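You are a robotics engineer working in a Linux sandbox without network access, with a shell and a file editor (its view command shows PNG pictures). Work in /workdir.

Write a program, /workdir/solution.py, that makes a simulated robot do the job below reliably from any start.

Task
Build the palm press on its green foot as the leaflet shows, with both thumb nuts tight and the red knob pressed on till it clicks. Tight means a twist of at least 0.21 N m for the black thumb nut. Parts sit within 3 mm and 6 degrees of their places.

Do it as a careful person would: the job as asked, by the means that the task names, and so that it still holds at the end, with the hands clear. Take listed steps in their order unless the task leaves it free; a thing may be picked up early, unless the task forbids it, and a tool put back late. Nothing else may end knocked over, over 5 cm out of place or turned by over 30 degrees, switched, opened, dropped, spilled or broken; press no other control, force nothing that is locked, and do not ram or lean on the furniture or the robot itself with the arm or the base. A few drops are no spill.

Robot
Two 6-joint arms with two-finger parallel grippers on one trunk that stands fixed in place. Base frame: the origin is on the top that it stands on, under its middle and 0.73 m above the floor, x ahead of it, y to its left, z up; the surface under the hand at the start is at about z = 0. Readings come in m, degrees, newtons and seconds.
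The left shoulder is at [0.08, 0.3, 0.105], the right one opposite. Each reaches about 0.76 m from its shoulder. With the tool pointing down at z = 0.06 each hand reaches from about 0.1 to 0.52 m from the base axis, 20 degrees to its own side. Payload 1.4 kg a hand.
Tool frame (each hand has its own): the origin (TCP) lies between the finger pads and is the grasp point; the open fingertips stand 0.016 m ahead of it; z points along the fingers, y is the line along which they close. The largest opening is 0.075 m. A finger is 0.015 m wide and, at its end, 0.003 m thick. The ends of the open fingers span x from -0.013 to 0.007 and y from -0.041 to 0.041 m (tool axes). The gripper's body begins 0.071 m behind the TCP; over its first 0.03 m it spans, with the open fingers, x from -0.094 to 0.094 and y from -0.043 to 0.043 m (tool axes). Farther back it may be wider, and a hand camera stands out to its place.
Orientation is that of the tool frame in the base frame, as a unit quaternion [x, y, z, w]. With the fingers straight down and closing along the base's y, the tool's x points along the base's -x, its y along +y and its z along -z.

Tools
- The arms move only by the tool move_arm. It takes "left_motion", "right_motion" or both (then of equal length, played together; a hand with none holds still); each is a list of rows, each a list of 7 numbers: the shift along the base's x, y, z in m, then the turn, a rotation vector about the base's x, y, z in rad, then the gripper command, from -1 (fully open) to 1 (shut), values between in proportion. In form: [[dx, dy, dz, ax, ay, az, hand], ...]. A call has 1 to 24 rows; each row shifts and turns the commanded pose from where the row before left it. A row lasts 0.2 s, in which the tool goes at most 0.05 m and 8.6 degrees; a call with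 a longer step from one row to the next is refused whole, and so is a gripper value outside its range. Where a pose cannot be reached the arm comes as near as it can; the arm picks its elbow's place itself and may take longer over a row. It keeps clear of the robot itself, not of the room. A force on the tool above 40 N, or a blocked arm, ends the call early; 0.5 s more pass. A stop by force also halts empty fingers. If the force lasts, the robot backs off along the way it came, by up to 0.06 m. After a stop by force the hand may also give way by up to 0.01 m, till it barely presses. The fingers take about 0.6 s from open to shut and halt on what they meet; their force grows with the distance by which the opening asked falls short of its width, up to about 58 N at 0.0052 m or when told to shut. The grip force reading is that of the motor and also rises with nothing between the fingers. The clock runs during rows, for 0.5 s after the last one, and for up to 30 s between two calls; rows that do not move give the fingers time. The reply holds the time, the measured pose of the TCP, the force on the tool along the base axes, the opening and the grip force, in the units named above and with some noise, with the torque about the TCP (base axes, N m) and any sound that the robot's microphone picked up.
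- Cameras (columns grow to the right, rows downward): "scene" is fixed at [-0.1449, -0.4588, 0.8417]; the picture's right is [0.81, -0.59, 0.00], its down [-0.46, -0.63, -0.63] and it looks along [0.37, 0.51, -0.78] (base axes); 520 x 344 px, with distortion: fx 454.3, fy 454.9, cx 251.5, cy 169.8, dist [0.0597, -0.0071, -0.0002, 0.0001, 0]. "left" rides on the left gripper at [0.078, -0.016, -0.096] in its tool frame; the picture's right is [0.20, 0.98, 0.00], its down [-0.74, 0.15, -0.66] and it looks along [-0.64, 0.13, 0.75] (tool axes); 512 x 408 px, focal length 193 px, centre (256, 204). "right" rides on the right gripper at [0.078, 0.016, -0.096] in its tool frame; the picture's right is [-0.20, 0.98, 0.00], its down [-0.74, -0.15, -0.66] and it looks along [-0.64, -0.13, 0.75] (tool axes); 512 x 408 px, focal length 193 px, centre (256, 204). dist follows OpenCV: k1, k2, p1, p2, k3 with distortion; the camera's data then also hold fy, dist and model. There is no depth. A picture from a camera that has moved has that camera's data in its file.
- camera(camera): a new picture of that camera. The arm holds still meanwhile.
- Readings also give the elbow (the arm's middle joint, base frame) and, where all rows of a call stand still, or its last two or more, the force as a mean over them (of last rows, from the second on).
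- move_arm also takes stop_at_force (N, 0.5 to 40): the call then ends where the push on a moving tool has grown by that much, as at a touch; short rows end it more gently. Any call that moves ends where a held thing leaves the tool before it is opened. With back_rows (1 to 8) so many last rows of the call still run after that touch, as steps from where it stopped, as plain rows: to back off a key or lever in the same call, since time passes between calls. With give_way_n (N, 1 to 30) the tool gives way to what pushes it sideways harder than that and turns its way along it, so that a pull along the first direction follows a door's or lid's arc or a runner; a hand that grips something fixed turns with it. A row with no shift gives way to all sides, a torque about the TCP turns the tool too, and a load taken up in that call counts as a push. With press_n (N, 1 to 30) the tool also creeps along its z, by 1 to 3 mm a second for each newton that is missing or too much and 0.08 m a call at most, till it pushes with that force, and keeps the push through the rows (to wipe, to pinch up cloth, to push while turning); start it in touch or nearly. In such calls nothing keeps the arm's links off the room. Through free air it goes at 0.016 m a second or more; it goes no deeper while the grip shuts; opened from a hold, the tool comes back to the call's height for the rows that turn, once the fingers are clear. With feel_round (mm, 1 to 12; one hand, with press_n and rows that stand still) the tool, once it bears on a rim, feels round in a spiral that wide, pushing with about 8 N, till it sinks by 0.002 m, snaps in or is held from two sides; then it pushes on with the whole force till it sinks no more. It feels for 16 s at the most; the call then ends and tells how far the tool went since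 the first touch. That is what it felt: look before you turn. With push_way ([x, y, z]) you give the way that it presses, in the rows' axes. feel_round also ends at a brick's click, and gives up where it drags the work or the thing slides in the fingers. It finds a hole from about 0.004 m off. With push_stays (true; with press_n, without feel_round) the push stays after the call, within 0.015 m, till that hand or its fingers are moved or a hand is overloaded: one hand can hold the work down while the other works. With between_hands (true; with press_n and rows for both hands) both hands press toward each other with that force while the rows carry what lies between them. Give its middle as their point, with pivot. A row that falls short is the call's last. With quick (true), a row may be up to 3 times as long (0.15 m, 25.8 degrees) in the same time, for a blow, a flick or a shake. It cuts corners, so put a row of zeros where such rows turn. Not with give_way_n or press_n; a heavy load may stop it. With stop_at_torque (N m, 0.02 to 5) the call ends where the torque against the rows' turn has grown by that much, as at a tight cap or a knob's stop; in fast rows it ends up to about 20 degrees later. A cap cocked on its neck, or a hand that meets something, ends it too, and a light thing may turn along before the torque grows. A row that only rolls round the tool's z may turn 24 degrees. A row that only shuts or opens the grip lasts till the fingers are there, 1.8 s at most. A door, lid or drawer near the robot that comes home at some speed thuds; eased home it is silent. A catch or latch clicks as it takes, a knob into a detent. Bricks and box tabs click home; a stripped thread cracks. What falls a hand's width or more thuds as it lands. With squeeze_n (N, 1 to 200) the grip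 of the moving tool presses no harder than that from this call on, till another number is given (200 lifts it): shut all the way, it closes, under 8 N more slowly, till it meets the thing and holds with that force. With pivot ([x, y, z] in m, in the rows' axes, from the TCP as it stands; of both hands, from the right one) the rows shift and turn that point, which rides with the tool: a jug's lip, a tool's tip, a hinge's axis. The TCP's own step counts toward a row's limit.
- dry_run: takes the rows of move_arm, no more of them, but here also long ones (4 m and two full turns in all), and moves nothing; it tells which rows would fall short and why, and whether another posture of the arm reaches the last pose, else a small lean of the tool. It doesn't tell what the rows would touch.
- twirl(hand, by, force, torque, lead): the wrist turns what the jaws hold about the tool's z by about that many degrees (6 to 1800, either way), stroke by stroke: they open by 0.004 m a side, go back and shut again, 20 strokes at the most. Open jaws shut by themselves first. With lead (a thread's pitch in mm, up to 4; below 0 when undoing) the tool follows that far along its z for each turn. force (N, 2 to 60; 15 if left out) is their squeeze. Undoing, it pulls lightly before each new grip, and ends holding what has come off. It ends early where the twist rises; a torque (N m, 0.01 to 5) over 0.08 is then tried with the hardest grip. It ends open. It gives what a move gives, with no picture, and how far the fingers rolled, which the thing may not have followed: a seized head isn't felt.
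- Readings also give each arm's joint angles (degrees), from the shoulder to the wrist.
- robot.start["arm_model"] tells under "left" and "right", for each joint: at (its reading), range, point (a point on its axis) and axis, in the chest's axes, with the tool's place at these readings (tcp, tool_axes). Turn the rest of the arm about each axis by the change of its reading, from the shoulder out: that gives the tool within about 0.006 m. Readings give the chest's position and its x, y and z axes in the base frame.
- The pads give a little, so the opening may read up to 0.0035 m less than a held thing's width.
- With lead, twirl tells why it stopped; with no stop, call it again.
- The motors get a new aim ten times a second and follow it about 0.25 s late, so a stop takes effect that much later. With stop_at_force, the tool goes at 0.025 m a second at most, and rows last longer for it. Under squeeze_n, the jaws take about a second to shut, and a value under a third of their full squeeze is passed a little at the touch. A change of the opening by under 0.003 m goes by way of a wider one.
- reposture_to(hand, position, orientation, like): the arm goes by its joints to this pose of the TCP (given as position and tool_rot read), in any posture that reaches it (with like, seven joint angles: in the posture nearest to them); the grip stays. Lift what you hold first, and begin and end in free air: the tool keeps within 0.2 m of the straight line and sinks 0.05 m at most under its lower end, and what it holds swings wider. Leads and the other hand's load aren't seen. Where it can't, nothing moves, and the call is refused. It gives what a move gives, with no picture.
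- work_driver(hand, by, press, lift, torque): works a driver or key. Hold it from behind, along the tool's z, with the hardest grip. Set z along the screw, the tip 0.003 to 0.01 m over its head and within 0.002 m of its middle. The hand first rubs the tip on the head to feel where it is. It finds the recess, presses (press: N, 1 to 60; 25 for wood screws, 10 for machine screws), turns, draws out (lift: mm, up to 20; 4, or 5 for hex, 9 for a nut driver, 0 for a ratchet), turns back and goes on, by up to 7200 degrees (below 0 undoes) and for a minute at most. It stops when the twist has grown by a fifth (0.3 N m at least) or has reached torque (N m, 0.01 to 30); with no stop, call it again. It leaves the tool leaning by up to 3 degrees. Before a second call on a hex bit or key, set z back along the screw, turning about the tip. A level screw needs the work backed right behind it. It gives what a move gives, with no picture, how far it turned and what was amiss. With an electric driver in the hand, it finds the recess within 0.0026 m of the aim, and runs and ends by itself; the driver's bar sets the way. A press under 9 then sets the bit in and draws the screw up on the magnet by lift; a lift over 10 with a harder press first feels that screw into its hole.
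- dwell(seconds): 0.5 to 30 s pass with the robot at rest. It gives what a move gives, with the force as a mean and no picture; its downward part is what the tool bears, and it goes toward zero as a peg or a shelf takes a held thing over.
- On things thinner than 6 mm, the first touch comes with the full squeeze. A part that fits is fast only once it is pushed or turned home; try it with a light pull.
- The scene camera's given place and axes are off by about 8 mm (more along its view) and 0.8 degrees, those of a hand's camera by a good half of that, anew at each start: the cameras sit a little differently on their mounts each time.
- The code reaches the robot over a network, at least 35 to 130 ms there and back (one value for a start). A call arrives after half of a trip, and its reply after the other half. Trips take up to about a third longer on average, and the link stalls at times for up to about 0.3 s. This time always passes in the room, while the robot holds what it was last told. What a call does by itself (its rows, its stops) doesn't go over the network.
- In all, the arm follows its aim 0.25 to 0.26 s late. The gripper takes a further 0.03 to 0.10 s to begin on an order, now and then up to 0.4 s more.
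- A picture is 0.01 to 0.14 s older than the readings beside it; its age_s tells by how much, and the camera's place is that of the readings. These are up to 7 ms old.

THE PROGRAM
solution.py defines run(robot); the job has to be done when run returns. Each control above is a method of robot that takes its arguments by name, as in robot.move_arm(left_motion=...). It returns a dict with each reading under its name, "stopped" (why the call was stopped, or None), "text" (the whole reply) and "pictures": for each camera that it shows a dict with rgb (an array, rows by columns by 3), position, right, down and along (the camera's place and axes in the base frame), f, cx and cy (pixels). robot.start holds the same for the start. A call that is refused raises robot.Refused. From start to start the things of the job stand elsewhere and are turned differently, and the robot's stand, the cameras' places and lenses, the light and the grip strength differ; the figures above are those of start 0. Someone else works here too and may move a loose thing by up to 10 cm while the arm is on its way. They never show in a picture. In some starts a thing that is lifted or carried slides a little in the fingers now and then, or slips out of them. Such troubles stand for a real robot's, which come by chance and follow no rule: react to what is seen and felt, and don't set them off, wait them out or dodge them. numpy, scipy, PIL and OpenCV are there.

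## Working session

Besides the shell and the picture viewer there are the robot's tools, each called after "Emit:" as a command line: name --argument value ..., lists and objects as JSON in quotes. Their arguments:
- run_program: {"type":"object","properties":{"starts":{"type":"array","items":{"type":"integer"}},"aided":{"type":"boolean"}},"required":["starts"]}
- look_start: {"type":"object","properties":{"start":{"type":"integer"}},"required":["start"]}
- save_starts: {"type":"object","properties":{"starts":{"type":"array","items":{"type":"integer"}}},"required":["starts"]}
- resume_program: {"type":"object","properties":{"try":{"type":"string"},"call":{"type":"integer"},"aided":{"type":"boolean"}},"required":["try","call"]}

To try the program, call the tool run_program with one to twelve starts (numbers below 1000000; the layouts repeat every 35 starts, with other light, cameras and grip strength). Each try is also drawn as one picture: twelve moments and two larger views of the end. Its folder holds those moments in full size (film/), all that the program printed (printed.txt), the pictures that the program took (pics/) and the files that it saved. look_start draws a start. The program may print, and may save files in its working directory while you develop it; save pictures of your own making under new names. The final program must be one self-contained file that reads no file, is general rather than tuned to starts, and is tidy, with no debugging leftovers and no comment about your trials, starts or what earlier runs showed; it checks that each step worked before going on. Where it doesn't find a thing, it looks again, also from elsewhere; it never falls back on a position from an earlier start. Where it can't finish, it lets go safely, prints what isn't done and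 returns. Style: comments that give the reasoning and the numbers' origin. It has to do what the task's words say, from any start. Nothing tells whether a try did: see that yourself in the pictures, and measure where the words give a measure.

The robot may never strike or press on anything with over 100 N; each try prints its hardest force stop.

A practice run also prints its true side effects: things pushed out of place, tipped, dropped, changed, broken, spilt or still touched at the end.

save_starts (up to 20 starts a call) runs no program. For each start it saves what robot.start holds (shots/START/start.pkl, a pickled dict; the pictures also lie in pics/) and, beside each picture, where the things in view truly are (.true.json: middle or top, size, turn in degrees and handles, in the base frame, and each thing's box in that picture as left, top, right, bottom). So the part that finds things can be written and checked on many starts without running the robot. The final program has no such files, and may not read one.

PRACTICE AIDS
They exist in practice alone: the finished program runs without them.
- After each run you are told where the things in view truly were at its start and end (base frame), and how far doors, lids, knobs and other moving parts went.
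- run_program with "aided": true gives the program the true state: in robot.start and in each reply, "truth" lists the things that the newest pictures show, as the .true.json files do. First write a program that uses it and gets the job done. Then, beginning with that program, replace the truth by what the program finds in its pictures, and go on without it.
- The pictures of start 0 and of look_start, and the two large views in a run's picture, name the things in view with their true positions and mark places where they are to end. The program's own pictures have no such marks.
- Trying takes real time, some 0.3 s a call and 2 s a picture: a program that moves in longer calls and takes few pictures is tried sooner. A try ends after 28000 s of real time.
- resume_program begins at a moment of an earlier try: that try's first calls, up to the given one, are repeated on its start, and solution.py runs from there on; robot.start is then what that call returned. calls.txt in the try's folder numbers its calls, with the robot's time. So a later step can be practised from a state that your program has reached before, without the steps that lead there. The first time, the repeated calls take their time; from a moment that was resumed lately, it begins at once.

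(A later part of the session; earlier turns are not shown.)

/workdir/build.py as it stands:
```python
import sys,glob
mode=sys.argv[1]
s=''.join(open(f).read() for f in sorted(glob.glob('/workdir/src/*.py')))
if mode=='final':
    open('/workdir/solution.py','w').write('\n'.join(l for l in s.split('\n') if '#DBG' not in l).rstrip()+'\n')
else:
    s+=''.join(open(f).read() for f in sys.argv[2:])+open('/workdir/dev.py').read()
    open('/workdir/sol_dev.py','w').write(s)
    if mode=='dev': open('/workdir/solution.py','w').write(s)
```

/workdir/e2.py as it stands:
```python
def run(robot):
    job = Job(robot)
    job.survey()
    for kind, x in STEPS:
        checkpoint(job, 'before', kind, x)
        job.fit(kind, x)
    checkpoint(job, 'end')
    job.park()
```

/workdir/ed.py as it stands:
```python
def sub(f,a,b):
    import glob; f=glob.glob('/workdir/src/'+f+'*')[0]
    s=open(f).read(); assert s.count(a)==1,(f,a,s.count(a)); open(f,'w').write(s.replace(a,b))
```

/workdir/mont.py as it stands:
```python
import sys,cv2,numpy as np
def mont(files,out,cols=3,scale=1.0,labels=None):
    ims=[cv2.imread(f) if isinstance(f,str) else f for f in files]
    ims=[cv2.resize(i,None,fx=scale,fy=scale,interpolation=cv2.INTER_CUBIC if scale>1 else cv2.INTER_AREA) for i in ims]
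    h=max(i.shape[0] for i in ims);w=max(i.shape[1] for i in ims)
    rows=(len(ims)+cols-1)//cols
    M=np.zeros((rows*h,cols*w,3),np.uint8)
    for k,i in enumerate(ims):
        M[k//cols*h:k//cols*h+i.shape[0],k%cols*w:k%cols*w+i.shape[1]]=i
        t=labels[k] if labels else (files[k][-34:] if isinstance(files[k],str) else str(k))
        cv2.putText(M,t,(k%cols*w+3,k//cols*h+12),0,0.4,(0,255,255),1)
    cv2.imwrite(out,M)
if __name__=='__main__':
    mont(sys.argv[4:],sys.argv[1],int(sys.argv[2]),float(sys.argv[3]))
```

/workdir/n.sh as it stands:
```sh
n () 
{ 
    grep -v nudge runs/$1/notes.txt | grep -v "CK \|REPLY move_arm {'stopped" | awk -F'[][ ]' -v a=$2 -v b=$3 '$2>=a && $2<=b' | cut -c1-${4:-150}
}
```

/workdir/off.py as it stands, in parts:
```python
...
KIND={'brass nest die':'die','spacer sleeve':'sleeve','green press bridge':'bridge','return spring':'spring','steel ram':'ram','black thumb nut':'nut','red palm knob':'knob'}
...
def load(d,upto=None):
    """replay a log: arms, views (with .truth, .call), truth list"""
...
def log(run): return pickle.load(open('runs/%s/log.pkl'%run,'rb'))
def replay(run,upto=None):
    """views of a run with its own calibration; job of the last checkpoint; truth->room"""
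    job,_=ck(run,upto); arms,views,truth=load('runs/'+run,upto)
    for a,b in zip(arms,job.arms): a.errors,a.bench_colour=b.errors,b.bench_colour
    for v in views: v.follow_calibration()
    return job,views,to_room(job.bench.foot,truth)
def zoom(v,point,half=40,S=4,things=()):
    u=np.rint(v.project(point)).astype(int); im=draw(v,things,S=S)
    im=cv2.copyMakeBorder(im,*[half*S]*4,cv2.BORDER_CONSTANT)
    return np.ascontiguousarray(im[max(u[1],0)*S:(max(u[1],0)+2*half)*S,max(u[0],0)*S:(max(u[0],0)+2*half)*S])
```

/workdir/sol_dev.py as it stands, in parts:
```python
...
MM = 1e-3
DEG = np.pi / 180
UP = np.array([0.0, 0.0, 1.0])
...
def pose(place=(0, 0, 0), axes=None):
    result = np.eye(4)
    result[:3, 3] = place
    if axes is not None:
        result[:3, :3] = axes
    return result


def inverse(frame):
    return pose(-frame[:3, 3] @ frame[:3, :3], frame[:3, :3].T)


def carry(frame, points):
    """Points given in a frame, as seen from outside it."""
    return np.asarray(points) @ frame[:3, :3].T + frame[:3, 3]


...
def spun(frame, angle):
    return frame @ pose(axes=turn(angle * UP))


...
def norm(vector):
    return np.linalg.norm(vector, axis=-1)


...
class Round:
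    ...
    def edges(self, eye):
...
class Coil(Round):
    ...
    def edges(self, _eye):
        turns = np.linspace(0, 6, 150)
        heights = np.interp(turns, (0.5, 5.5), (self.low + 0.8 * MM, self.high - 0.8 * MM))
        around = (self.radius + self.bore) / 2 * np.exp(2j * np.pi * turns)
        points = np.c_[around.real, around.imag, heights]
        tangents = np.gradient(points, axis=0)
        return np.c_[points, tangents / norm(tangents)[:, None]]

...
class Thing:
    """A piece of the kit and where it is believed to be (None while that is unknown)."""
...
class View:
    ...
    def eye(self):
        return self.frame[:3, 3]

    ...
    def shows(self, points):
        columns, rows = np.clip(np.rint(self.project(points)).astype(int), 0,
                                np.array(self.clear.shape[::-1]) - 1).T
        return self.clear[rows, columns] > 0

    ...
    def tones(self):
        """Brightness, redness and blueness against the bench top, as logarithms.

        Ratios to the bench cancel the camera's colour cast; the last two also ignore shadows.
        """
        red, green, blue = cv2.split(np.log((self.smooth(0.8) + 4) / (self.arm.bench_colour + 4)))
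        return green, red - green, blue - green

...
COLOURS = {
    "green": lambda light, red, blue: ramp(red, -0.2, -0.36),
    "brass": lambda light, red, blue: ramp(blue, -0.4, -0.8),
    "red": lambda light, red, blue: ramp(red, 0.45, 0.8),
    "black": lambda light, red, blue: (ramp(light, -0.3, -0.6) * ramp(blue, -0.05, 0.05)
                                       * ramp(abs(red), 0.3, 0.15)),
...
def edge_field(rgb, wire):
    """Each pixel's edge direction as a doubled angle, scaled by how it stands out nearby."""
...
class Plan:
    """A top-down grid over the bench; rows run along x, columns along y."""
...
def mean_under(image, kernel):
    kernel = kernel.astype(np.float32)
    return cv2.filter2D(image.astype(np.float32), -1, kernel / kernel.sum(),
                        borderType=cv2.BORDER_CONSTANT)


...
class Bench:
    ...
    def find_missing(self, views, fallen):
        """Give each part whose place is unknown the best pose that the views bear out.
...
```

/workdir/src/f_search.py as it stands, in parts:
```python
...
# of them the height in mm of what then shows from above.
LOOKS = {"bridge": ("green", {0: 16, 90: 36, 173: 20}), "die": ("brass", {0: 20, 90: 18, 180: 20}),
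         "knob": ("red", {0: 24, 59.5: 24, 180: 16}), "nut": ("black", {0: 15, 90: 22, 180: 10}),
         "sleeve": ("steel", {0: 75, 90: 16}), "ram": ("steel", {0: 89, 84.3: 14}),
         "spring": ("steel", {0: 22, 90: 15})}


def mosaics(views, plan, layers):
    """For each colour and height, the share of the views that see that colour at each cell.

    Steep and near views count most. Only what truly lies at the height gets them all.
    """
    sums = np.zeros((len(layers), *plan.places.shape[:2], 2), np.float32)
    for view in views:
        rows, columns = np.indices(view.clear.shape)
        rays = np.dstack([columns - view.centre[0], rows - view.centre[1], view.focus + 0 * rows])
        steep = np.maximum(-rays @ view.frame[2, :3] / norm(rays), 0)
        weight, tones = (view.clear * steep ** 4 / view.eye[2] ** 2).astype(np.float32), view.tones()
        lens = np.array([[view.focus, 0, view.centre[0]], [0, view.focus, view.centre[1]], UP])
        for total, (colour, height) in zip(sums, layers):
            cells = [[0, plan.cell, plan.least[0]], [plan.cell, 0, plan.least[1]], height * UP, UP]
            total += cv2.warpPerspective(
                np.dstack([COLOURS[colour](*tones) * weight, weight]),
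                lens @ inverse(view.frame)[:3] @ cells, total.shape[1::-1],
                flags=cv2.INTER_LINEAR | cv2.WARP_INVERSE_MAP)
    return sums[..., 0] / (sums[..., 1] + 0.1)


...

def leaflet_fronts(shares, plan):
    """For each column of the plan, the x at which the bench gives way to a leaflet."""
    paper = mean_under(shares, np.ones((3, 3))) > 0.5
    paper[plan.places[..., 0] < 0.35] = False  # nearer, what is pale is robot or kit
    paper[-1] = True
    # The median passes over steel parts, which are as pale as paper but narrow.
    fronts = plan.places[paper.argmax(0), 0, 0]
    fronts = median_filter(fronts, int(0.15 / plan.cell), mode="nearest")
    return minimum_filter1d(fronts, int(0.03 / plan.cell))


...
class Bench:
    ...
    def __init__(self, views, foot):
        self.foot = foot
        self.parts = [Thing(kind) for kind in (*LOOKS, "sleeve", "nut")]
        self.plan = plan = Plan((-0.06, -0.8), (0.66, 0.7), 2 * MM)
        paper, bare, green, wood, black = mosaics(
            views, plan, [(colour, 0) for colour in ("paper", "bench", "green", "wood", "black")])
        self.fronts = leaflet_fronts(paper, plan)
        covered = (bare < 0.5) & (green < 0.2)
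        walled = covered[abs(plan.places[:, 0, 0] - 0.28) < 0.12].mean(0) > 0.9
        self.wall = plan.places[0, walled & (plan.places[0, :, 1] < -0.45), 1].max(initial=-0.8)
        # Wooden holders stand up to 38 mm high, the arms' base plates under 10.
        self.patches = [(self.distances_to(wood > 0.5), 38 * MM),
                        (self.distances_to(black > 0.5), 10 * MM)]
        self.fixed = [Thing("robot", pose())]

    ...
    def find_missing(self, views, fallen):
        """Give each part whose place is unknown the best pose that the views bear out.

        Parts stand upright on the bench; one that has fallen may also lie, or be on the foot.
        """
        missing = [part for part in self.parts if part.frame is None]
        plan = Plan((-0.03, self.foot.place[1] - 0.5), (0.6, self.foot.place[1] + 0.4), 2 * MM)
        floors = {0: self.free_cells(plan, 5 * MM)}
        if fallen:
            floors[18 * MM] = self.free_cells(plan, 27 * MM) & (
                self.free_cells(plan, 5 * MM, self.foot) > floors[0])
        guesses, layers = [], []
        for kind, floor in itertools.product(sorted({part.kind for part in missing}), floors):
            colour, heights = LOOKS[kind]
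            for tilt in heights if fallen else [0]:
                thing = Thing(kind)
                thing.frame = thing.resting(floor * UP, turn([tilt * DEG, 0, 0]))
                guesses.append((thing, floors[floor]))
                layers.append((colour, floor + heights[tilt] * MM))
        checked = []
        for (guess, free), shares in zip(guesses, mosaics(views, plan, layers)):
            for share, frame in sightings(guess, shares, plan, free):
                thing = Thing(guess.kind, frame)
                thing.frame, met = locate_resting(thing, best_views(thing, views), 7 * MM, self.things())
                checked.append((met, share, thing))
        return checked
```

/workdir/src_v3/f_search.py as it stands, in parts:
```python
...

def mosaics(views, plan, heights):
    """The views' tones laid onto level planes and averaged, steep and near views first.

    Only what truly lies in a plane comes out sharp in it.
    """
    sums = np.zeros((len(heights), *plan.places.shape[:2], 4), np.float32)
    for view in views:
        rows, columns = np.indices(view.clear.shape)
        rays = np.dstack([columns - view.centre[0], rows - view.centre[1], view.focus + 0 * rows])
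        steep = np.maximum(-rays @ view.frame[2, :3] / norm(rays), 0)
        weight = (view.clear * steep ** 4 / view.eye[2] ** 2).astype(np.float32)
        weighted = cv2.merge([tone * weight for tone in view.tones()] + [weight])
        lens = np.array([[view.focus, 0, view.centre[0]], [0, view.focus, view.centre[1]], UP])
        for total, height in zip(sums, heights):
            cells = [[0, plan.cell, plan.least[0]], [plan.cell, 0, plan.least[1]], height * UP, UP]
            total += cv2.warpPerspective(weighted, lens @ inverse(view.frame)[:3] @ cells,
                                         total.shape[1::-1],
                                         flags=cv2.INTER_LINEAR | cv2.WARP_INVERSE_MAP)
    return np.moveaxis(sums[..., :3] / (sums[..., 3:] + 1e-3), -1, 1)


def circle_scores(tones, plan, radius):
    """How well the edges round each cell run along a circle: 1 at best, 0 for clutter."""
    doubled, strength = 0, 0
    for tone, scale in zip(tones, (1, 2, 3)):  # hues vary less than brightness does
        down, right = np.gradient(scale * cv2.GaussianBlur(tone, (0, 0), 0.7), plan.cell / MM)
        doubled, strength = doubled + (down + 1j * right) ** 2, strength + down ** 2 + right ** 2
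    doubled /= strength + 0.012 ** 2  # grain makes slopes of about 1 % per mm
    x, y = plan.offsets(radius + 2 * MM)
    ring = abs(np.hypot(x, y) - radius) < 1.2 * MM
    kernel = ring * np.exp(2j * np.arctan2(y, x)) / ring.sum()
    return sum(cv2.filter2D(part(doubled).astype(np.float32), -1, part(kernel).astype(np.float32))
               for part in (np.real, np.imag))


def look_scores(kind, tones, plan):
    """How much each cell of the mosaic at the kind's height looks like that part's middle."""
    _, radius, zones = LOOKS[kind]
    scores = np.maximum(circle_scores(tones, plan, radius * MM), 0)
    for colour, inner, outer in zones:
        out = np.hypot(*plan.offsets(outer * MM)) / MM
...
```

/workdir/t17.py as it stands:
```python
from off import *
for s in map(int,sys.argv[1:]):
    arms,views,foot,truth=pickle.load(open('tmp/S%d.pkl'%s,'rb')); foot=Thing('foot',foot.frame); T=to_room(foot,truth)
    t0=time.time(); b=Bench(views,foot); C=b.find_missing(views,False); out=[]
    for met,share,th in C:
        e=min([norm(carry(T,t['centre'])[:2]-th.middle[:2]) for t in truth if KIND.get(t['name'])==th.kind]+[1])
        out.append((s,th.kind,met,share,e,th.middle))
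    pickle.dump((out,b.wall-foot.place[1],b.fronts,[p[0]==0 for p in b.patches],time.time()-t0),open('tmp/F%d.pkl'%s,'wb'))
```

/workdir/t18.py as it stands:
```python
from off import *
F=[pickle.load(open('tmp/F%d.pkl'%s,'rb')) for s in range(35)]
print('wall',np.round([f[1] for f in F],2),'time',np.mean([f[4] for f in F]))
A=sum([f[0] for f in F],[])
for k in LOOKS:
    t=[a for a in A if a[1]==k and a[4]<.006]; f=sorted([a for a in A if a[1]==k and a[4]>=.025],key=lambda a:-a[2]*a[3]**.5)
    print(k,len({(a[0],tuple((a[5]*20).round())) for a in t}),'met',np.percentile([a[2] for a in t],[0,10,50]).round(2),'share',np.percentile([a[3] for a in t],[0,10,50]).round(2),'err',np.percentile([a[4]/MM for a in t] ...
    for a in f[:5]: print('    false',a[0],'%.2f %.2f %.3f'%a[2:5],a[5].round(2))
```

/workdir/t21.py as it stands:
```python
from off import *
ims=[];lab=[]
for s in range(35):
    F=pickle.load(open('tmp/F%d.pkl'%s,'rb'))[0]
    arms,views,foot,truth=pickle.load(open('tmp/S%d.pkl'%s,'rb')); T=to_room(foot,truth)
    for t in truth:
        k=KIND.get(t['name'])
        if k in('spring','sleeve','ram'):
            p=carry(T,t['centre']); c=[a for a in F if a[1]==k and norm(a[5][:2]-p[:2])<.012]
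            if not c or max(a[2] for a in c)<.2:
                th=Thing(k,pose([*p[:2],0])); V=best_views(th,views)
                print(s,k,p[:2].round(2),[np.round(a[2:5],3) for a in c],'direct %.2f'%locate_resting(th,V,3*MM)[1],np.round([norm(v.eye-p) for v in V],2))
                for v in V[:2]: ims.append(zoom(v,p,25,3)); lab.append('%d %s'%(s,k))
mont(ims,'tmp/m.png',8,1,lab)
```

```bash
cd /workdir && export OMP_NUM_THREADS=1 OPENBLAS_NUM_THREADS=1 && sed -n 75,125p src_v3/f_search.py | grep -n "class Bench" -A20; python3 - <<'E'
s=open('src/f_search.py').read()
a=s.index('def mosaics('); b=s.index('def leaflet_fronts')
s=s[:a]+'''def mosaics(views, plan, heights):
    """The views' tones laid onto level planes and averaged, steep and near views first.

    Only what truly lies in a plane comes out sharp in it.
    """
    sums = np.zeros((len(heights), *plan.places.shape[:2], 4), np.float32)
    for view in views:
        rows, columns = np.indices(view.clear.shape)
        rays = np.dstack([columns - view.centre[0], rows - view.centre[1], view.focus + 0 * rows])
        steep = np.maximum(-rays @ view.frame[2, :3] / norm(rays), 0)
        weight = (view.clear * steep ** 4 / view.eye[2] ** 2).astype(np.float32)
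        weighted = cv2.merge([tone * weight for tone in view.tones()] + [weight])
        lens = np.array([[view.focus, 0, view.centre[0]], [0, view.focus, view.centre[1]], UP])
        for total, height in zip(sums, heights):
            cells = [[0, plan.cell, plan.least[0]], [plan.cell, 0, plan.least[1]], height * UP, UP]
            total += cv2.warpPerspective(weighted, lens @ inverse(view.frame)[:3] @ cells,
                                         total.shape[1::-1],
                                         flags=cv2.INTER_LINEAR | cv2.WARP_INVERSE_MAP)
    return np.moveaxis(sums[..., :3] / (sums[..., 3:] + 1e-3), -1, 1)


def footprint(thing, cell):
    """A thing near the origin as it is seen from high above: white on black, rows along x."""
    half = int(norm(carry(thing.frame, thing.hull)[:, :2]).max() / cell) + 4
    image = np.zeros((2 * half + 1,) * 2, np.uint8)
    for solid in thing.solids:
        cells = carry(thing.frame, solid.edges(UP)[:, :3])[:, 1::-1] / cell + half
        cv2.fillConvexPoly(image, cv2.convexHull(np.rint(16 * cells).astype(np.int32)), 255, shift=4)
    return image


def sightings(thing, tones, plan, free):
    """The likeliest poses, by outline and colour, of a thing that is given resting at the origin."""
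    field = edge_field(np.dstack(tones) * (70, 140, 210), False)  # hues vary less than brightness
    colour = COLOURS[LOOKS[thing.kind][0]](*tones)
    headings, scores = DEG * np.arange(0, 360, 360 if thing.looks_round else 6), []
    for heading in headings:
        inside = footprint(Thing(thing.kind, spun(pose(), heading) @ thing.frame), plan.cell)
        outline = edge_field(inside[..., None], False)
        along = sum(cv2.filter2D(field[..., i], -1, outline[..., i]) for i in (0, 1))
        scores.append(along / norm(outline).sum() * mean_under(colour, inside) * free)
    scores = np.array(scores)
    for _ in range(6):
        heading, *cell = np.unravel_index(scores.argmax(), scores.shape)
        place = plan.places[tuple(cell)]
        yield scores.max(), spun(pose([*place, 0]), headings[heading]) @ thing.frame
        scores[(np.cos(headings - headings[heading]) > 0.9)[:, None, None]
               & (norm(plan.places - place) < 15 * MM)] = 0


'''+s[b:]
s=s.replace('''        paper, bare, green, wood, black = mosaics(
            views, plan, [(colour, 0) for colour in ("paper", "bench", "green", "wood", "black")])
''','''        tones = mosaics(views, plan, [0])[0]
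        paper, bare, green, wood, black = (
            COLOURS[colour](*tones) for colour in ("paper", "bench", "green", "wood", "black"))
''')
s=s.replace('''            colour, heights = LOOKS[kind]
''','''            heights = LOOKS[kind][1]
''').replace("layers.append((colour, floor + heights[tilt] * MM))","layers.append(floor + heights[tilt] * MM)")
s=s.replace('"die": ("brass", {0: 20, 90: 18,','"die": ("brass", {0: 20, 90: 13,').replace('{0: 24, 59.5: 24, 180: 16}','{0: 23, 59.5: 18, 180: 14}').replace('{0: 15, 90: 22, 180: 10}','{0: 15, 90: 15, 180: 10}').replace('{0: 75, 90: 16}','{0: 75, 90: 11}').replace('84.3: 14','84.3: 10').replace('{0: 22, 90: 15}','{0: 29, 90: 12}')
open('src/f_search.py','w').write(s)
E
python3 build.py x e2.py && (python3 t17.py $(seq 0 2 34) & python3 t17.py $(seq 1 2 33); wait) && sed -i 's/\*\*.5//; s/f\[:5\]/f[:3]/' t18.py && python3 t18.py ; python3 t21.py
```

```text
27:class Bench:
28-    """The foot, the parts, and all else that the hands have to keep clear of."""
29-
30-    def __init__(self, views, foot):
31-        self.foot = foot
32-        self.parts = [Thing(kind) for kind in (*LOOKS, "sleeve", "nut")]
33-        self.plan = plan = Plan((-0.05, -0.66), (0.66, 0.66), 1.5 * MM)
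34-        floor = mosaics(views, plan, [0])[0]
35-        self.fronts = leaflet_fronts(floor, plan)
36-        covered = (COLOURS["bench"](*floor) < 0.5) & (COLOURS["green"](*floor) < 0.2)
37-        walled = covered[abs(plan.places[:, 0, 0] - 0.28) < 0.12].mean(0) > 0.9
38-        self.wall = plan.places[0, walled & (plan.places[0, :, 1] < -0.45), 1].max(initial=-0.7)
39-        # Wooden holders stand up to 38 mm high, the arms' base plates under 10.
40-        self.patches = [(self.distances_to(COLOURS["wood"](*floor) > 0.5), 38 * MM),
41-                        (self.distances_to(COLOURS["black"](*floor) > 0.5), 10 * MM)]
42-        self.fixed = [Thing("robot", pose())]
43-
44-    def distances_to(self, mask):
45-        """Each cell's distance from those patches of a mask that are wider than any part."""
46-        wide = cv2.morphologyEx(mask.astype(np.uint8), cv2.MORPH_OPEN,
47-                                np.ones((int(45 * MM / self.plan.cell),) * 2, np.uint8))
wall [-0.61 -0.61 -0.61 -0.62 -0.61 -0.61 -0.61 -0.62 -0.61 -0.61 -0.61 -0.61 -0.61 -0.61 -0.61 -0.61 -0.61 -0.62 -0.61 -0.64 -0.61 -0.61 -0.61 -0.51 -0.61 -0.61 -0.61 -0.62 -0.61 -0.61 -0.62 -0.61 -0.61
 -0.61 -0.61] time 9.88689739363534
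bridge 35 met [0.22 0.26 0.52] share [0.33 0.41 0.68] err [0.7 5.7]
    false 0 0.26 0.44 0.044 [ 0.34 -0.1   0.01]
    false 24 0.22 0.50 0.026 [0.18 0.01 0.01]
    false 8 0.22 0.50 0.028 [0.1  0.06 0.01]
die 39 met [0.13 0.17 0.44] share [0.16 0.19 0.27] err [1.4 6. ]
    false 26 0.25 0.22 0.167 [0.16 0.05 0.01]
    false 28 0.22 0.24 0.370 [ 0.35 -0.15  0.01]
    false 27 0.25 0.22 0.222 [ 0.09 -0.03  0.01]
knob 38 met [0.15 0.2  0.54] share [0.33 0.38 0.77] err [0.7 5.9]
    false 23 0.10 0.28 0.036 [ 0.23 -0.6   0.01]
    false 29 0.12 0.20 0.028 [ 0.27 -0.23  0.01]
    false 23 0.09 0.25 0.034 [ 0.24 -0.61  0.01]
nut 70 met [0.44 0.5  0.55] share [0.62 0.73 0.79] err [0.5 1.2]
    false 27 0.24 0.33 0.066 [0.14 0.22 0.01]
    false 7 0.14 0.42 0.211 [ 0.08 -0.22  0.01]
    false 22 0.13 0.42 0.311 [0.09 0.21 0.01]
sleeve 65 met [0.28 0.37 0.42] share [0.42 0.6  0.69] err [0.5 1.7]
    false 15 0.17 0.57 0.134 [ 0.23 -0.17  0.04]
    false 27 0.18 0.51 0.220 [ 0.22 -0.02  0.04]
    false 34 0.15 0.60 0.326 [ 0.4  -0.23  0.04]
ram 33 met [0.28 0.32 0.37] share [0.59 0.7  0.8 ] err [0.6 1.4]
    false 8 0.14 0.45 0.437 [0.21 0.37 0.05]
    false 18 0.12 0.46 0.102 [0.27 0.26 0.05]
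    false 26 0.12 0.43 0.230 [0.4  0.25 0.05]
spring 37 met [0.06 0.1  0.22] share [0.41 0.42 0.49] err [1.1 5.9]
    false 24 0.16 0.50 0.135 [0.37 0.3  0.01]
    false 2 0.15 0.45 0.236 [0.39 0.35 0.01]
    false 34 0.14 0.43 0.177 [0.3  0.25 0.01]
2 spring [0.38 0.12] [array([0.193, 0.523, 0.001]), array([0.095, 0.427, 0.005])] direct 0.19 [0.29 0.29 0.3  0.33 0.33]
2 ram [0.45 0.1 ] [] direct 0.41 [0.3  0.33 0.33 0.33 0.34]
3 spring [ 0.31 -0.16] [array([0.192, 0.473, 0.001]), array([0.095, 0.432, 0.008])] direct 0.19 [0.31 0.32 0.32 0.33 0.34]
4 spring [ 0.4  -0.02] [array([0.151, 0.541, 0.003]), array([0.11 , 0.436, 0.005])] direct 0.17 [0.27 0.28 0.29 0.29 0.31]
6 sleeve [0.43 0.04] [] direct 0.38 [0.28 0.32 0.34 0.35 0.35]
7 spring [ 0.37 -0.09] [array([0.179, 0.487, 0.003]), array([0.115, 0.41 , 0.003])] direct 0.18 [0.28 0.29 0.29 0.32 0.33]
12 spring [ 0.43 -0.32] [array([0.162, 0.533, 0.002]), array([0.111, 0.423, 0.006])] direct 0.16 [0.35 0.38 0.39 0.39 0.4 ]
14 spring [ 0.41 -0.09] [array([0.118, 0.482, 0.006]), array([0.086, 0.41 , 0.005])] direct 0.12 [0.31 0.34 0.34 0.35 0.37]
15 spring [ 0.29 -0.16] [array([0.193, 0.494, 0.003]), array([0.05 , 0.444, 0.008])] direct 0.20 [0.32 0.32 0.34 0.34 0.35]
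19 spring [ 0.24 -0.02] [array([0.174, 0.516, 0.   ])] direct 0.18 [0.26 0.29 0.3  0.3  0.33]
21 sleeve [0.41 0.09] [] direct 0.40 [0.28 0.31 0.33 0.36 0.37]
22 sleeve [0.45 0.19] [] direct 0.34 [0.28 0.33 0.34 0.36 0.37]
23 spring [ 0.04 -0.59] [array([0.075, 0.543, 0.009]), array([0.06 , 0.445, 0.006])] direct 0.09 [0.45 0.46 0.5  0.62 0.63]
24 sleeve [0.42 0.12] [] direct 0.39 [0.24 0.29 0.33 0.34 0.36]
25 spring [0.4  0.28] [array([0.159, 0.456, 0.002])] direct 0.16 [0.34 0.35 0.35 0.36 0.37]
30 spring [ 0.35 -0.11] [array([0.198, 0.446, 0.001]), array([0.097, 0.417, 0.005])] direct 0.22 [0.33 0.35 0.36 0.38 0.4 ]
30 ram [0.43 0.17] [] direct 0.26 [0.25 0.27 0.3  0.34 0.33]
31 sleeve [0.44 0.17] [] direct 0.34 [0.26 0.3  0.31 0.32 0.35]
31 spring [ 0.43 -0.13] [array([0.122, 0.449, 0.004]), array([0.09 , 0.426, 0.004])] direct 0.12 [0.37 0.37 0.38 0.39 0.39]
33 spring [0.17 0.01] [] direct 0.25 [0.25 0.27 0.27 0.28 0.29]Traceback (most recent call last):
  File "/workdir/t17.py", line 4, in <module>
    t0=time.time(); b=Bench(views,foot); C=b.find_missing(views,False); out=[]
                                           ~~~~~~~~~~~~~~^^^^^^^^^^^^^
  File "/workdir/sol_dev.py", line 1193, in find_missing
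    for share, frame in sightings(guess, shares, plan, free):
                        ~~~~~~~~~^^^^^^^^^^^^^^^^^^^^^^^^^^^
  File "/workdir/sol_dev.py", line 1069, in sightings
    outline = edge_field(inside[..., None], False)
  File "/workdir/sol_dev.py", line 729, in edge_field
    strength = (down ** 2 + right ** 2).sum(2)
    return umr_sum(a, axis, dtype, out, keepdims, initial, where)
numpy.exceptions.AxisError: axis 2 is out of bounds for array of dimension 2
Traceback (most recent call last):
  File "/workdir/t17.py", line 4, in <module>
    t0=time.time(); b=Bench(views,foot); C=b.find_missing(views,False); out=[]
                                           ~~~~~~~~~~~~~~^^^^^^^^^^^^^
  File "/workdir/sol_dev.py", line 1193, in find_missing
    for share, frame in sightings(guess, shares, plan, free):
                        ~~~~~~~~~^^^^^^^^^^^^^^^^^^^^^^^^^^^
  File "/workdir/sol_dev.py", line 1069, in sightings
    outline = edge_field(inside[..., None], False)
  File "/workdir/sol_dev.py", line 729, in edge_field
    strength = (down ** 2 + right ** 2).sum(2)
numpy.exceptions.AxisError: axis 2 is out of bounds for array of dimension 2
```

```bash
cd /workdir && export OMP_NUM_THREADS=1 OPENBLAS_NUM_THREADS=1 && python3 - <<'E'
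from ed import sub
sub('d_','slopes = cv2.GaussianBlur(rgb.astype(np.float32), (0, 0), 0.8)','slopes = np.atleast_3d(cv2.GaussianBlur(rgb.astype(np.float32), (0, 0), 0.8))')
E
cat > t18.py <<'E'
from off import *
F=[pickle.load(open('tmp/F%d.pkl'%s,'rb')) for s in range(35)]
print('wall',[(s,round(f[1],2)) for s,f in enumerate(F) if abs(f[1]+.612)>.012],'time',np.mean([f[4] for f in F]))
A=sum([f[0] for f in F],[])
for k in LOOKS:
    t=sorted([a for a in A if a[1]==k and a[4]<.025],key=lambda a:-a[2]*a[3]); t=[a for i,a in enumerate(t) if not any(b[0]==a[0] and norm(a[5]-b[5])<.02 for b in t[:i])]; t=[a for a in t if a[4]<.006]
    f=sorted([a for a in A if a[1]==k and a[4]>=.025],key=lambda a:-a[2]*a[3])
    print(k,len(t),'err',np.percentile([a[4]/MM for a in t],[50,100]).round(1),'low',' '.join('%d:%.2fx%.2f'%(a[0],a[2],a[3]) for a in t[::-1][:6]),'\n    false',' '.join('%d:%.2fx%.2f(%.2f,%.2f)'%(a[0],a[2],a[3],*a[5][:2]) for a in f[:4]))
E
python3 build.py x e2.py && (python3 t17.py $(seq 0 2 34) & python3 t17.py $(seq 1 2 33); wait) 2>&1 | tail -3 && python3 t18.py
```

```text
wall [(17, np.float64(-0.62)), (19, np.float64(-0.64)), (23, np.float64(-0.51))] time 8.061130258015224
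bridge 35 err [0.6 1.3] low 0:0.49x0.36 28:0.53x0.34 7:0.48x0.38 17:0.50x0.37 5:0.51x0.38 16:0.50x0.39 
    false 
die 35 err [0.5 1.2] low 23:0.40x0.40 19:0.43x0.37 4:0.42x0.38 21:0.49x0.33 6:0.49x0.33 26:0.47x0.35 
    false 0:0.20x0.08(0.39,-0.10) 28:0.22x0.07(0.35,-0.16) 27:0.24x0.06(0.09,-0.03) 26:0.24x0.06(0.16,0.05)
knob 35 err [0.5 1.1] low 23:0.42x0.43 15:0.44x0.50 16:0.52x0.49 9:0.53x0.49 5:0.56x0.48 25:0.54x0.50 
    false 23:0.10x0.02(0.23,-0.61) 24:0.11x0.02(0.23,-0.24) 10:0.12x0.01(0.37,-0.28) 29:0.13x0.01(0.27,-0.23)
nut 70 err [0.5 1.2] low 21:0.46x0.34 29:0.44x0.39 22:0.45x0.41 32:0.51x0.41 25:0.47x0.47 27:0.49x0.46 
    false 27:0.24x0.17(0.14,0.22) 1:0.22x0.16(0.26,0.00) 17:0.12x0.21(0.08,-0.22) 11:0.11x0.23(0.08,0.22)
sleeve 66 err [0.5 1.7] low 4:0.32x0.31 16:0.28x0.36 21:0.40x0.26 31:0.35x0.30 30:0.33x0.32 9:0.38x0.29 
    false 27:0.19x0.41(0.23,-0.02) 14:0.20x0.38(0.33,0.19) 15:0.17x0.44(0.23,-0.17) 31:0.16x0.41(0.36,0.01)
ram 35 err [0.5 1.4] low 30:0.27x0.20 20:0.29x0.41 7:0.28x0.48 21:0.29x0.47 2:0.41x0.37 8:0.33x0.47 
    false 26:0.12x0.27(0.40,0.25) 3:0.10x0.30(0.46,0.34) 2:0.11x0.26(0.39,0.36) 8:0.11x0.25(0.21,0.37)
spring 35 err [0.9 2.9] low 23:0.09x0.17 31:0.12x0.39 14:0.12x0.45 12:0.17x0.40 25:0.16x0.43 4:0.16x0.43 
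    false 30:0.17x0.31(0.26,0.39) 22:0.20x0.21(0.45,0.32) 22:0.15x0.28(0.21,0.04) 24:0.15x0.27(0.37,0.30)
```

```bash
cd /workdir && export OMP_NUM_THREADS=1 OPENBLAS_NUM_THREADS=1
cat >> off.py <<'E'
def renew(b):
    """bring an old checkpoint's things up to the present classes"""
    for t in [b.foot,*b.parts,*b.fixed]:
        n=Thing(t.kind,t.frame); n.fitted=t.fitted; t.__dict__.update(n.__dict__)
    return b
E
cat > t22.py <<'E'
from off import *
for run,a,z,kinds in (('014_start7',553,9999,['ram','bridge']),('019_start23',798,9999,['spring'])):
    job,views,T=replay(run); b=renew(job.bench); V=[v for v in views if a<v.call<z]
    print(run,len(V),[(t['name'],carry(T,t['centre']),t.get('tilt')) for t in {t['name']:t for v in V[:12] for t in v.truth}.values() if KIND.get(t['name']) in kinds])
    for p in b.parts:
        if p.kind in kinds: p.frame=None
    for n in (3,6,12):
        t0=time.time(); C=b.find_missing(V[:n],True)
        print(n,'%.0fs'%(time.time()-t0))
        for k in kinds:
            for met,sh,th in sorted([c for c in C if c[2].kind==k],key=lambda c:-c[0]*c[1])[:3]: print('  ',k,'%.2fx%.2f'%(met,sh),th.middle,'%.0f'%(np.arccos(th.frame[2,2])/DEG))
E
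python3 t22.py
```

```text
Traceback (most recent call last):
  File "/workdir/t22.py", line 3, in <module>
    job,views,T=replay(run); b=renew(job.bench); V=[v for v in views if a<v.call<z]
                               ~~~~~^^^^^^^^^^^
  File "/workdir/off.py", line 57, in renew
    for t in [b.foot,*b.parts,*b.fixed]:
                               ^^^^^^^
AttributeError: 'Bench' object has no attribute 'fixed'
```

```bash
cd /workdir && export OMP_NUM_THREADS=1 OPENBLAS_NUM_THREADS=1 && sed -i 's/^    for t in \[b.foot,\*b.parts,\*b.fixed\]:/    b.fixed=[Thing("robot",pose())]\n    for t in [b.foot,*b.parts]:/' off.py && python3 t22.py 2>&1 | tail -40
```

```text
014_start7 39 [('green press bridge', array([ 0.283, -0.054,  0.105]), 0), ('steel ram', array([ 0.388, -0.072,  0.011]), 84)]
3 17s
   ram 0.19x0.31 [ 0.44  -0.173  0.011] 84
   ram 0.15x0.28 [ 0.441 -0.201  0.011] 84
   ram 0.14x0.24 [ 0.439 -0.186  0.011] 84
   bridge 0.18x0.27 [ 0.25  -0.052  0.031] 173
   bridge 0.23x0.21 [ 0.244 -0.05   0.036] 90
   bridge 0.20x0.25 [ 0.25  -0.076  0.031] 173
6 23s
   ram 0.15x0.28 [ 0.439 -0.206  0.01 ] 84
   ram 0.14x0.24 [0.478 0.056 0.011] 84
   ram 0.12x0.26 [ 0.444 -0.188  0.011] 84
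   bridge 0.21x0.23 [ 0.244 -0.05   0.036] 90
   bridge 0.20x0.22 [ 0.247 -0.071  0.031] 173
   bridge 0.21x0.20 [ 0.243 -0.07   0.036] 90
12 27s
   ram 0.16x0.30 [ 0.394 -0.072  0.011] 84
   ram 0.15x0.29 [ 0.439 -0.207  0.01 ] 84
   ram 0.13x0.28 [ 0.442 -0.189  0.01 ] 84
   bridge 0.20x0.23 [ 0.244 -0.054  0.036] 90
   bridge 0.20x0.21 [ 0.247 -0.054  0.031] 173
   bridge 0.21x0.19 [ 0.244 -0.072  0.036] 90
019_start23 58 [('return spring', array([ 0.078, -0.276,  0.011]), 90)]
3 8s
   spring 0.14x0.15 [0.386 0.038 0.014] 0
   spring 0.11x0.17 [ 0.397 -0.135  0.014] 0
   spring 0.12x0.15 [0.378 0.029 0.014] 0
6 10s
   spring 0.11x0.27 [ 0.047 -0.221  0.011] 90
   spring 0.10x0.23 [ 0.047 -0.219  0.011] 90
   spring 0.10x0.23 [ 0.074 -0.218  0.011] 90
12 14s
   spring 0.11x0.27 [ 0.047 -0.221  0.011] 90
   spring 0.10x0.23 [ 0.047 -0.219  0.011] 90
   spring 0.12x0.17 [-0.007 -0.111  0.014] 0
```

```bash
cd /workdir && export OMP_NUM_THREADS=1 OPENBLAS_NUM_THREADS=1 && cat > t23.py <<'E'
from off import *
ims=[];lab=[]
for run,a,p in (('014_start7',553,(0.388,-0.072,0.011)),('019_start23',798,(.078,-.276,.011))):
    job,views,T=replay(run); V=[v for v in views if a<v.call and v.shows(np.array([p]))[0]]
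    V=sorted(V,key=lambda v:norm(v.eye-p))
    for v in V[:4]: ims.append(zoom(v,np.array(p),60,2)); lab.append('%d %.2f'%(v.call,norm(v.eye-p)))
    plan=Plan(np.array(p[:2])-.12,np.array(p[:2])+.1199,MM); t=mosaics([v for v in views if a<v.call][:12],plan,[.011])[0]
    ims.append(np.clip(np.dstack([t[0]+t[2]*3,t[0],t[0]+t[1]*3])*100+128,0,255).astype(np.uint8)[::-1,::-1].copy()); lab.append('')
    print([v.call for v in views if a<v.call][:14])
mont(ims,'tmp/m.png',5,1,lab)
E
python3 t23.py
```

```text
[559, 561, 564, 568, 570, 573, 579, 581, 584, 588, 590, 593, 599, 601]
[800, 806, 809, 813, 818, 821, 825, 830, 833, 837, 842, 846, 849, 854]
```

View /workdir/tmp/m.png

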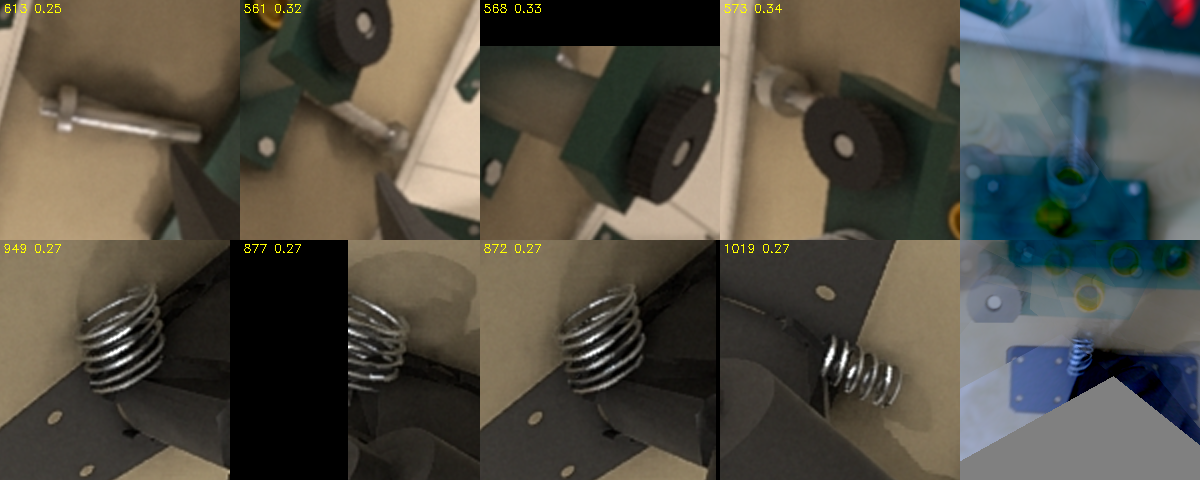

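```bash
cd /workdir && grep -H "thud\|left the tool" runs/01[0-9]_start*/notes.txt | grep REPLY | cut -c6-130; cat > t24.py <<'E'
from off import *
for run in sys.argv[1:]:
    L=log(run)
    for i,(n,k,r) in enumerate(L):
        if isinstance(r,dict) and ('left the tool' in (r.get('stopped') or '') or 'thud' in (r.get('heard') or '')):
            a='left' if 'left_motion' in k else 'right'; p=np.array(r[a+'_position'])
            q=[l[2] for l in L[:i] if isinstance(l[2],dict) and a+'_position' in l[2]][-1]
            print(run,i,'from',q[a+'_position'],'at',p,'rows',len(k[a+'_motion']),'dt %.1f'%(r['clock']-q['clock']),q[a+'_gripper_width'],r[a+'_gripper_width'])
E
python3 t24.py 014_start7 019_start23
```

```text
013_start2/notes.txt:[373 721s] REPLY move_arm {'stopped': 'stopped in row 8 (left hand): the held thing left the tool; the c
014_start10/notes.txt:[350 579s] REPLY move_arm {'stopped': 'stopped in row 6 (left hand): the held thing left the tool; the 
014_start3/notes.txt:[499 842s] REPLY move_arm {'stopped': 'stopped in row 6 (left hand): the held thing left the tool; the c
014_start6/notes.txt:[350 553s] REPLY move_arm {'stopped': 'stopped in row 6 (right hand): the held thing left the tool; the 
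014_start7/notes.txt:[174 263s] REPLY move_arm {'stopped': 'stopped in row 8 (right hand): the held thing left the tool; the 
014_start7/notes.txt:[552 872s] REPLY move_arm {'heard': 'thud'}
014_start7/notes.txt:[553 873s] REPLY move_arm {'stopped': 'stopped in row 1 (right hand): the held thing left the tool; the 
019_start23/notes.txt:[257 390s] REPLY move_arm {'stopped': 'stopped in row 8 (right hand): the held thing left the tool; the
019_start23/notes.txt:[409 704s] REPLY move_arm {'stopped': 'stopped in row 6 (right hand): the held thing left the tool; the
019_start23/notes.txt:[420 726s] REPLY move_arm {'stopped': 'stopped in row 11 (right hand): the held thing left the tool; th
019_start23/notes.txt:[533 983s] REPLY move_arm {'stopped': 'stopped in row 17 (right hand): the held thing left the tool; th
019_start23/notes.txt:[798 1457s] REPLY move_arm {'heard': 'thud'}
019_start27/notes.txt:[314 535s] REPLY move_arm {'stopped': 'stopped in row 6 (left hand): the held thing left the tool; the 
019_start27/notes.txt:[324 554s] REPLY move_arm {'stopped': 'stopped in row 4 (left hand): the held thing left the tool; the 
019_start5/notes.txt:[456 840s] REPLY move_arm {'stopped': 'stopped in row 3 (left hand): the held thing left the tool; the c
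014_start7 174 from [0.3686, -0.3615, 0.0482] at [ 0.382 -0.311  0.17 ] rows 19 dt 2.4 0.0355 0.0
014_start7 552 from [0.3747, -0.1221, 0.123] at [ 0.274 -0.037  0.253] rows 9 dt 2.5 0.0266 0.0
014_start7 553 from [0.2744, -0.0366, 0.2526] at [ 0.276 -0.036  0.253] rows 3 dt 0.8 0.0 0.0
019_start23 257 from [0.1424, -0.4395, 0.0469] at [ 0.145 -0.441  0.193] rows 24 dt 2.9 0.0357 0.0
019_start23 409 from [0.22, -0.3383, 0.1353] at [ 0.216 -0.33   0.139] rows 16 dt 1.6 0.0276 0.0138
019_start23 420 from [0.2228, -0.3386, 0.1294] at [ 0.226 -0.321  0.138] rows 17 dt 2.8 0.0292 0.0122
019_start23 533 from [0.2269, -0.231, 0.1343] at [ 0.21  -0.24   0.137] rows 17 dt 4.5 0.0292 0.0147
019_start23 798 from [0.2266, -0.2852, 0.1435] at [ 0.227 -0.285  0.144] rows 3 dt 1.4 0.0223 0.0313
```

```bash
cd /workdir && . n.sh; n 014_start7 160 180 130; echo; n 014_start7 540 554 130; echo; n 019_start23 245 275 130; echo; n 019_start23 780 801 140; cat > t25.py <<'E'
from off import *
L=log(sys.argv[1]); last=None
for i in range(int(sys.argv[3]),int(sys.argv[4])):
    n,k,r=L[i]
    if n=='camera': print(i,[(t['centre'],t.get('tilt'),t.get('yaw')) for t in r['truth'] if KIND.get(t['name'])==sys.argv[2]],end=' ')
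print()
E
python3 t25.py 014_start7 bridge 160 190; python3 t25.py 019_start23 bridge 240 275
```

```text
[162 244s] measure sleeve [ 0.2 -0.1 -0.1  0.   0.  -0. ] 0.566 [([0.28, 0.011, 0.056], 0)]
[162 244s] grasp bridge 0.889 right [ 0.  0. 14.] 10.000
[162 244s] travel left [0.326 0.331 0.391] room 0.027 0.010 15 0.163 False
[164 249s] travel right [ 0.354 -0.377  0.06 ] room 0.026 0.020 16 0.163 False
[166 254s] measure bridge [-0.3 -0.8  0.1 -0.  -0.  -0.3] 0.623 [([0.372, -0.359, 0.012], 0)]
[170 258s] homed 2 [-0.206  0.42  -0.409]
[171 259s] gripped bridge 35.500 52.300
[173 260s] measure bridge [ 1.2  0.3  0.1  0.1 -0.3  0.3] 0.567 [([0.371, -0.359, 0.038], 1)]
[173 260s] travel right [ 0.283 -0.057  0.158] room 0.021 0.020 19 0.167 False
[174 263s] STOPPED stopped in row 8 (right hand): the held thing left the tool; the commanded pose is now the measured one
[174 263s] TROUBLE the right arm stopped: stopped in row 8 (right hand): the held thing left the tool; the commanded pose is now t
[178 268s] travel right [ 0.272 -0.32   0.14 ] room 0.077 0.020 17 0.163 False
[180 273s] travel right [ 0.207 -0.395  0.19 ] room 0.076 0.020 11 0.163 False

[542 859s] measure spring [-0.3  0.5 -0.1 -0.   0.   0. ] 0.282 [([0.28, -0.041, 0.116], 0)]
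[542 859s] grasp ram 0.872 right [ 0.  0. 86.] 30.000
[543 860s] travel right [ 0.375 -0.143  0.136] room 0.024 0.020 9 0.180 False
[545 864s] measure ram [ 0.1  1.1 -0.   0.  -0.   0. ] 0.393 [([0.382, -0.124, 0.051], 0)]
[548 867s] homed 1 [-0.023 -0.135  0.318]
[549 868s] gripped ram 26.600 53.300
[551 870s] measure ram [-0.6 -0.3  0.3 -0.1 -0.  -0. ] 0.321 [([0.378, -0.128, 0.075], 2)]
[551 870s] travel right [ 0.28  -0.056  0.244] room 0.015 0.014 9 0.254 False
[552 872s] REPLY move_arm {'heard': 'thud'}
[553 873s] STOPPED stopped in row 1 (right hand): the held thing left the tool; the commanded pose is now the measured one
[553 873s] TROUBLE the right arm stopped: stopped in row 1 (right hand): the held thing left the tool; the commanded pose is now t

[247 379s] measure bridge [ 1.2  0.9  0.3 -0.  -0.  -0.4] 0.573 [([0.163, -0.445, 0.012], 0)]
[251 384s] homed 1 [ 0.185 -0.466 -1.568]
[252 385s] gripped bridge 35.700 54.100
[254 387s] held bridge [-0.1 -0.3  0.2 -0.1 -0.3 -0.2] [0.46 0.48 0.24 0.44 0.33 0.3  0.21] [([0.166, -0.447, 0.041], 1)]
[256 387s] travel right [ 0.202 -0.102  0.033] safety 1.000 29 0.219 False
[257 390s] TROUBLE right arm: stopped in row 8 (right hand): the held thing left the tool; the commanded pose is now the measured 
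[262 394s] travel right [ 0.052 -0.487  0.14 ] safety 1.000 24 0.163 False
[266 402s] travel right [ 0.245 -0.491  0.14 ] safety 1.000 32 0.163 False
[270 411s] travel right [ 0.151 -0.464  0.14 ] safety 1.000 12 0.163 False
[272 414s] found bridge [ 0.143 -0.454  0.001] 0.140
[272 414s] grasp bridge 0.645 right [50.  0. 14.] 10.000 True
[274 416s] travel right [ 0.165 -0.496  0.061] safety 1.000 20 0.163 False

[781 1437s] held spring [ 1.7 -0.1 -3.2 -0.  -1.5  0. ] [0.34 0.54 0.36 0.23 0.36 0.39 0.35] [([0.066, -0.586, 0.038], 0)]
[782 1437s] travel right [ 0.213 -0.295  0.159] safety 1.000 20 0.176 False
[785 1444s] held spring [ 0.4 -0.1  0.2 -0.  -0.1 -0. ] [0.44 0.31 0.35 0.46 0.36 0.38 0.47] [([0.222, -0.288, 0.136], 3)]
[785 1444s] measure bridge [-0.5  0.2  0.   0.  -0.  -0.2] 0.587 [([0.23, -0.29, 0.105], 0)]
[789 1449s] homed 3 [ 0.538  0.104 -0.403]
[789 1449s] hover [-1.219 -0.125 12.403] [ 0.43  -0.701  0.037]
[790 1451s] tap spring 0 [-0.338  0.686  4.032] 8.000 [-1.6, -0.3, 3.9]
[791 1452s] home spring 0 [-0.265  0.537  4.107] [1.0, -1.0, 6.8]
[792 1452s] held spring [ 0.3 -0.  -0.4  0.  -0.2 -0. ] [0.51 0.39 0.51 0.27 0.38 0.32 0.4 ] [([0.223, -0.29, 0.125], 2)]
[793 1453s] home spring 4 [-0.035  0.799  2.971] [-1.2, 0.2, 13.0]
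[794 1453s] held spring [ 0.2 -0.  -0.2  0.   0.  -0. ] [0.5  0.37 0.44 0.27 0.39 0.31 0.41] [([0.223, -0.29, 0.125], 2)]
[795 1454s] home spring 8 [ 0.158 -0.042  2.509] [-1.5, 1.0, 13.8]
[796 1454s] held spring [ 0.1 -0.  -0.1  0.  -0.1 -0. ] [0.48 0.31 0.45 0.25 0.39 0.45 0.43] [([0.223, -0.29, 0.125], 2)]
[798 1457s] REPLY move_arm {'heard': 'thud'}
[800 1458s] measure spring [ 0.9  0.   0.2 -0.  -0.  -0. ] 0.095 []
[800 1458s] TROUBLE the spring has not stayed where it was put
162 [([0.372, -0.359, 0.012], 0, 178.0)] 166 [([0.372, -0.359, 0.012], 0, 178.0)] 173 [([0.371, -0.359, 0.038], 1, 178.0)] 180 [([0.397, -0.392, 0.012], 0, 157.0)] 182 [([0.397, -0.392, 0.012], 0, 157.0)] 185 [([0.397, -0.392, 0.012], 0, 157.0)] 189 [([0.397, -0.392, 0.012], 0, 157.0)] 
242 [([0.163, -0.445, 0.012], 0, 146.0)] 247 [([0.163, -0.445, 0.012], 0, 146.0)] 254 [([0.166, -0.447, 0.041], 1, 145.0)] 265 [([0.161, -0.451, 0.012], 0, 119.0)] 269 [([0.161, -0.451, 0.012], 0, 119.0)] 272 [([0.161, -0.451, 0.012], 0, 119.0)] 
```

```bash
cd /workdir && export OMP_NUM_THREADS=1 OPENBLAS_NUM_THREADS=1 && cat > t26.py <<'E'
# untouched parts that jumped on the bench
from off import *
for d in sys.argv[1:]:
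    run=d.split('/')[-1]; L=log(run); known=[]; held=[]; pos={}
    for i,(n,k,r) in enumerate(L):
        if not isinstance(r,dict): continue
        for a in('left','right'):
            if a+'_position' in r: pos[a]=np.array(r[a+'_position'])
            if a+'_position' in r and r[a+'_finger_force']>10: held.append(i)
        for t in r.get('truth') or []:
            if 'coils' in t['name'] or t['centre'][2]>.052 and t['name'] in KIND: continue
            c=np.array(t['centre']); same=[e for e in known if e[0]==t['name']]
            m=[e for e in same if norm(e[1]-c)<.015]
            if m: m[0][2]=i; continue
            full={'spacer sleeve':2,'black thumb nut':2,'big plunger':4,'short steel spring':4}.get(t['name'],1)
            if len(same)>=full and not (t['name']=='brass nest die' and c[2]>.015) and not (held and i-held[-1]<3):
                e=min(same,key=lambda e:norm(e[1]-c))
                print(run,i,t['name'][-6:],e[1][:2],'last',e[2],'->',c,'hand %.2f'%min(norm((p-e[1])[:2]) for p in pos.values()),'held',i-held[-1] if held else None)
            known.append([t['name'],c,i])
E
python3 t26.py runs/014_* runs/019_* runs/017_* runs/018_* 2>&1 | cut -c1-130
```

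```text
019_start22 381 mb nut [0.096 0.104] last 380 -> [0.01  0.151 0.008] hand 0.01 held 7
019_start25 412 mb nut [0.147 0.355] last 411 -> [0.079 0.351 0.008] hand 0.01 held 7
019_start25 413 mb nut [0.079 0.351] last 412 -> [0.05  0.35  0.008] hand 0.06 held 8
```

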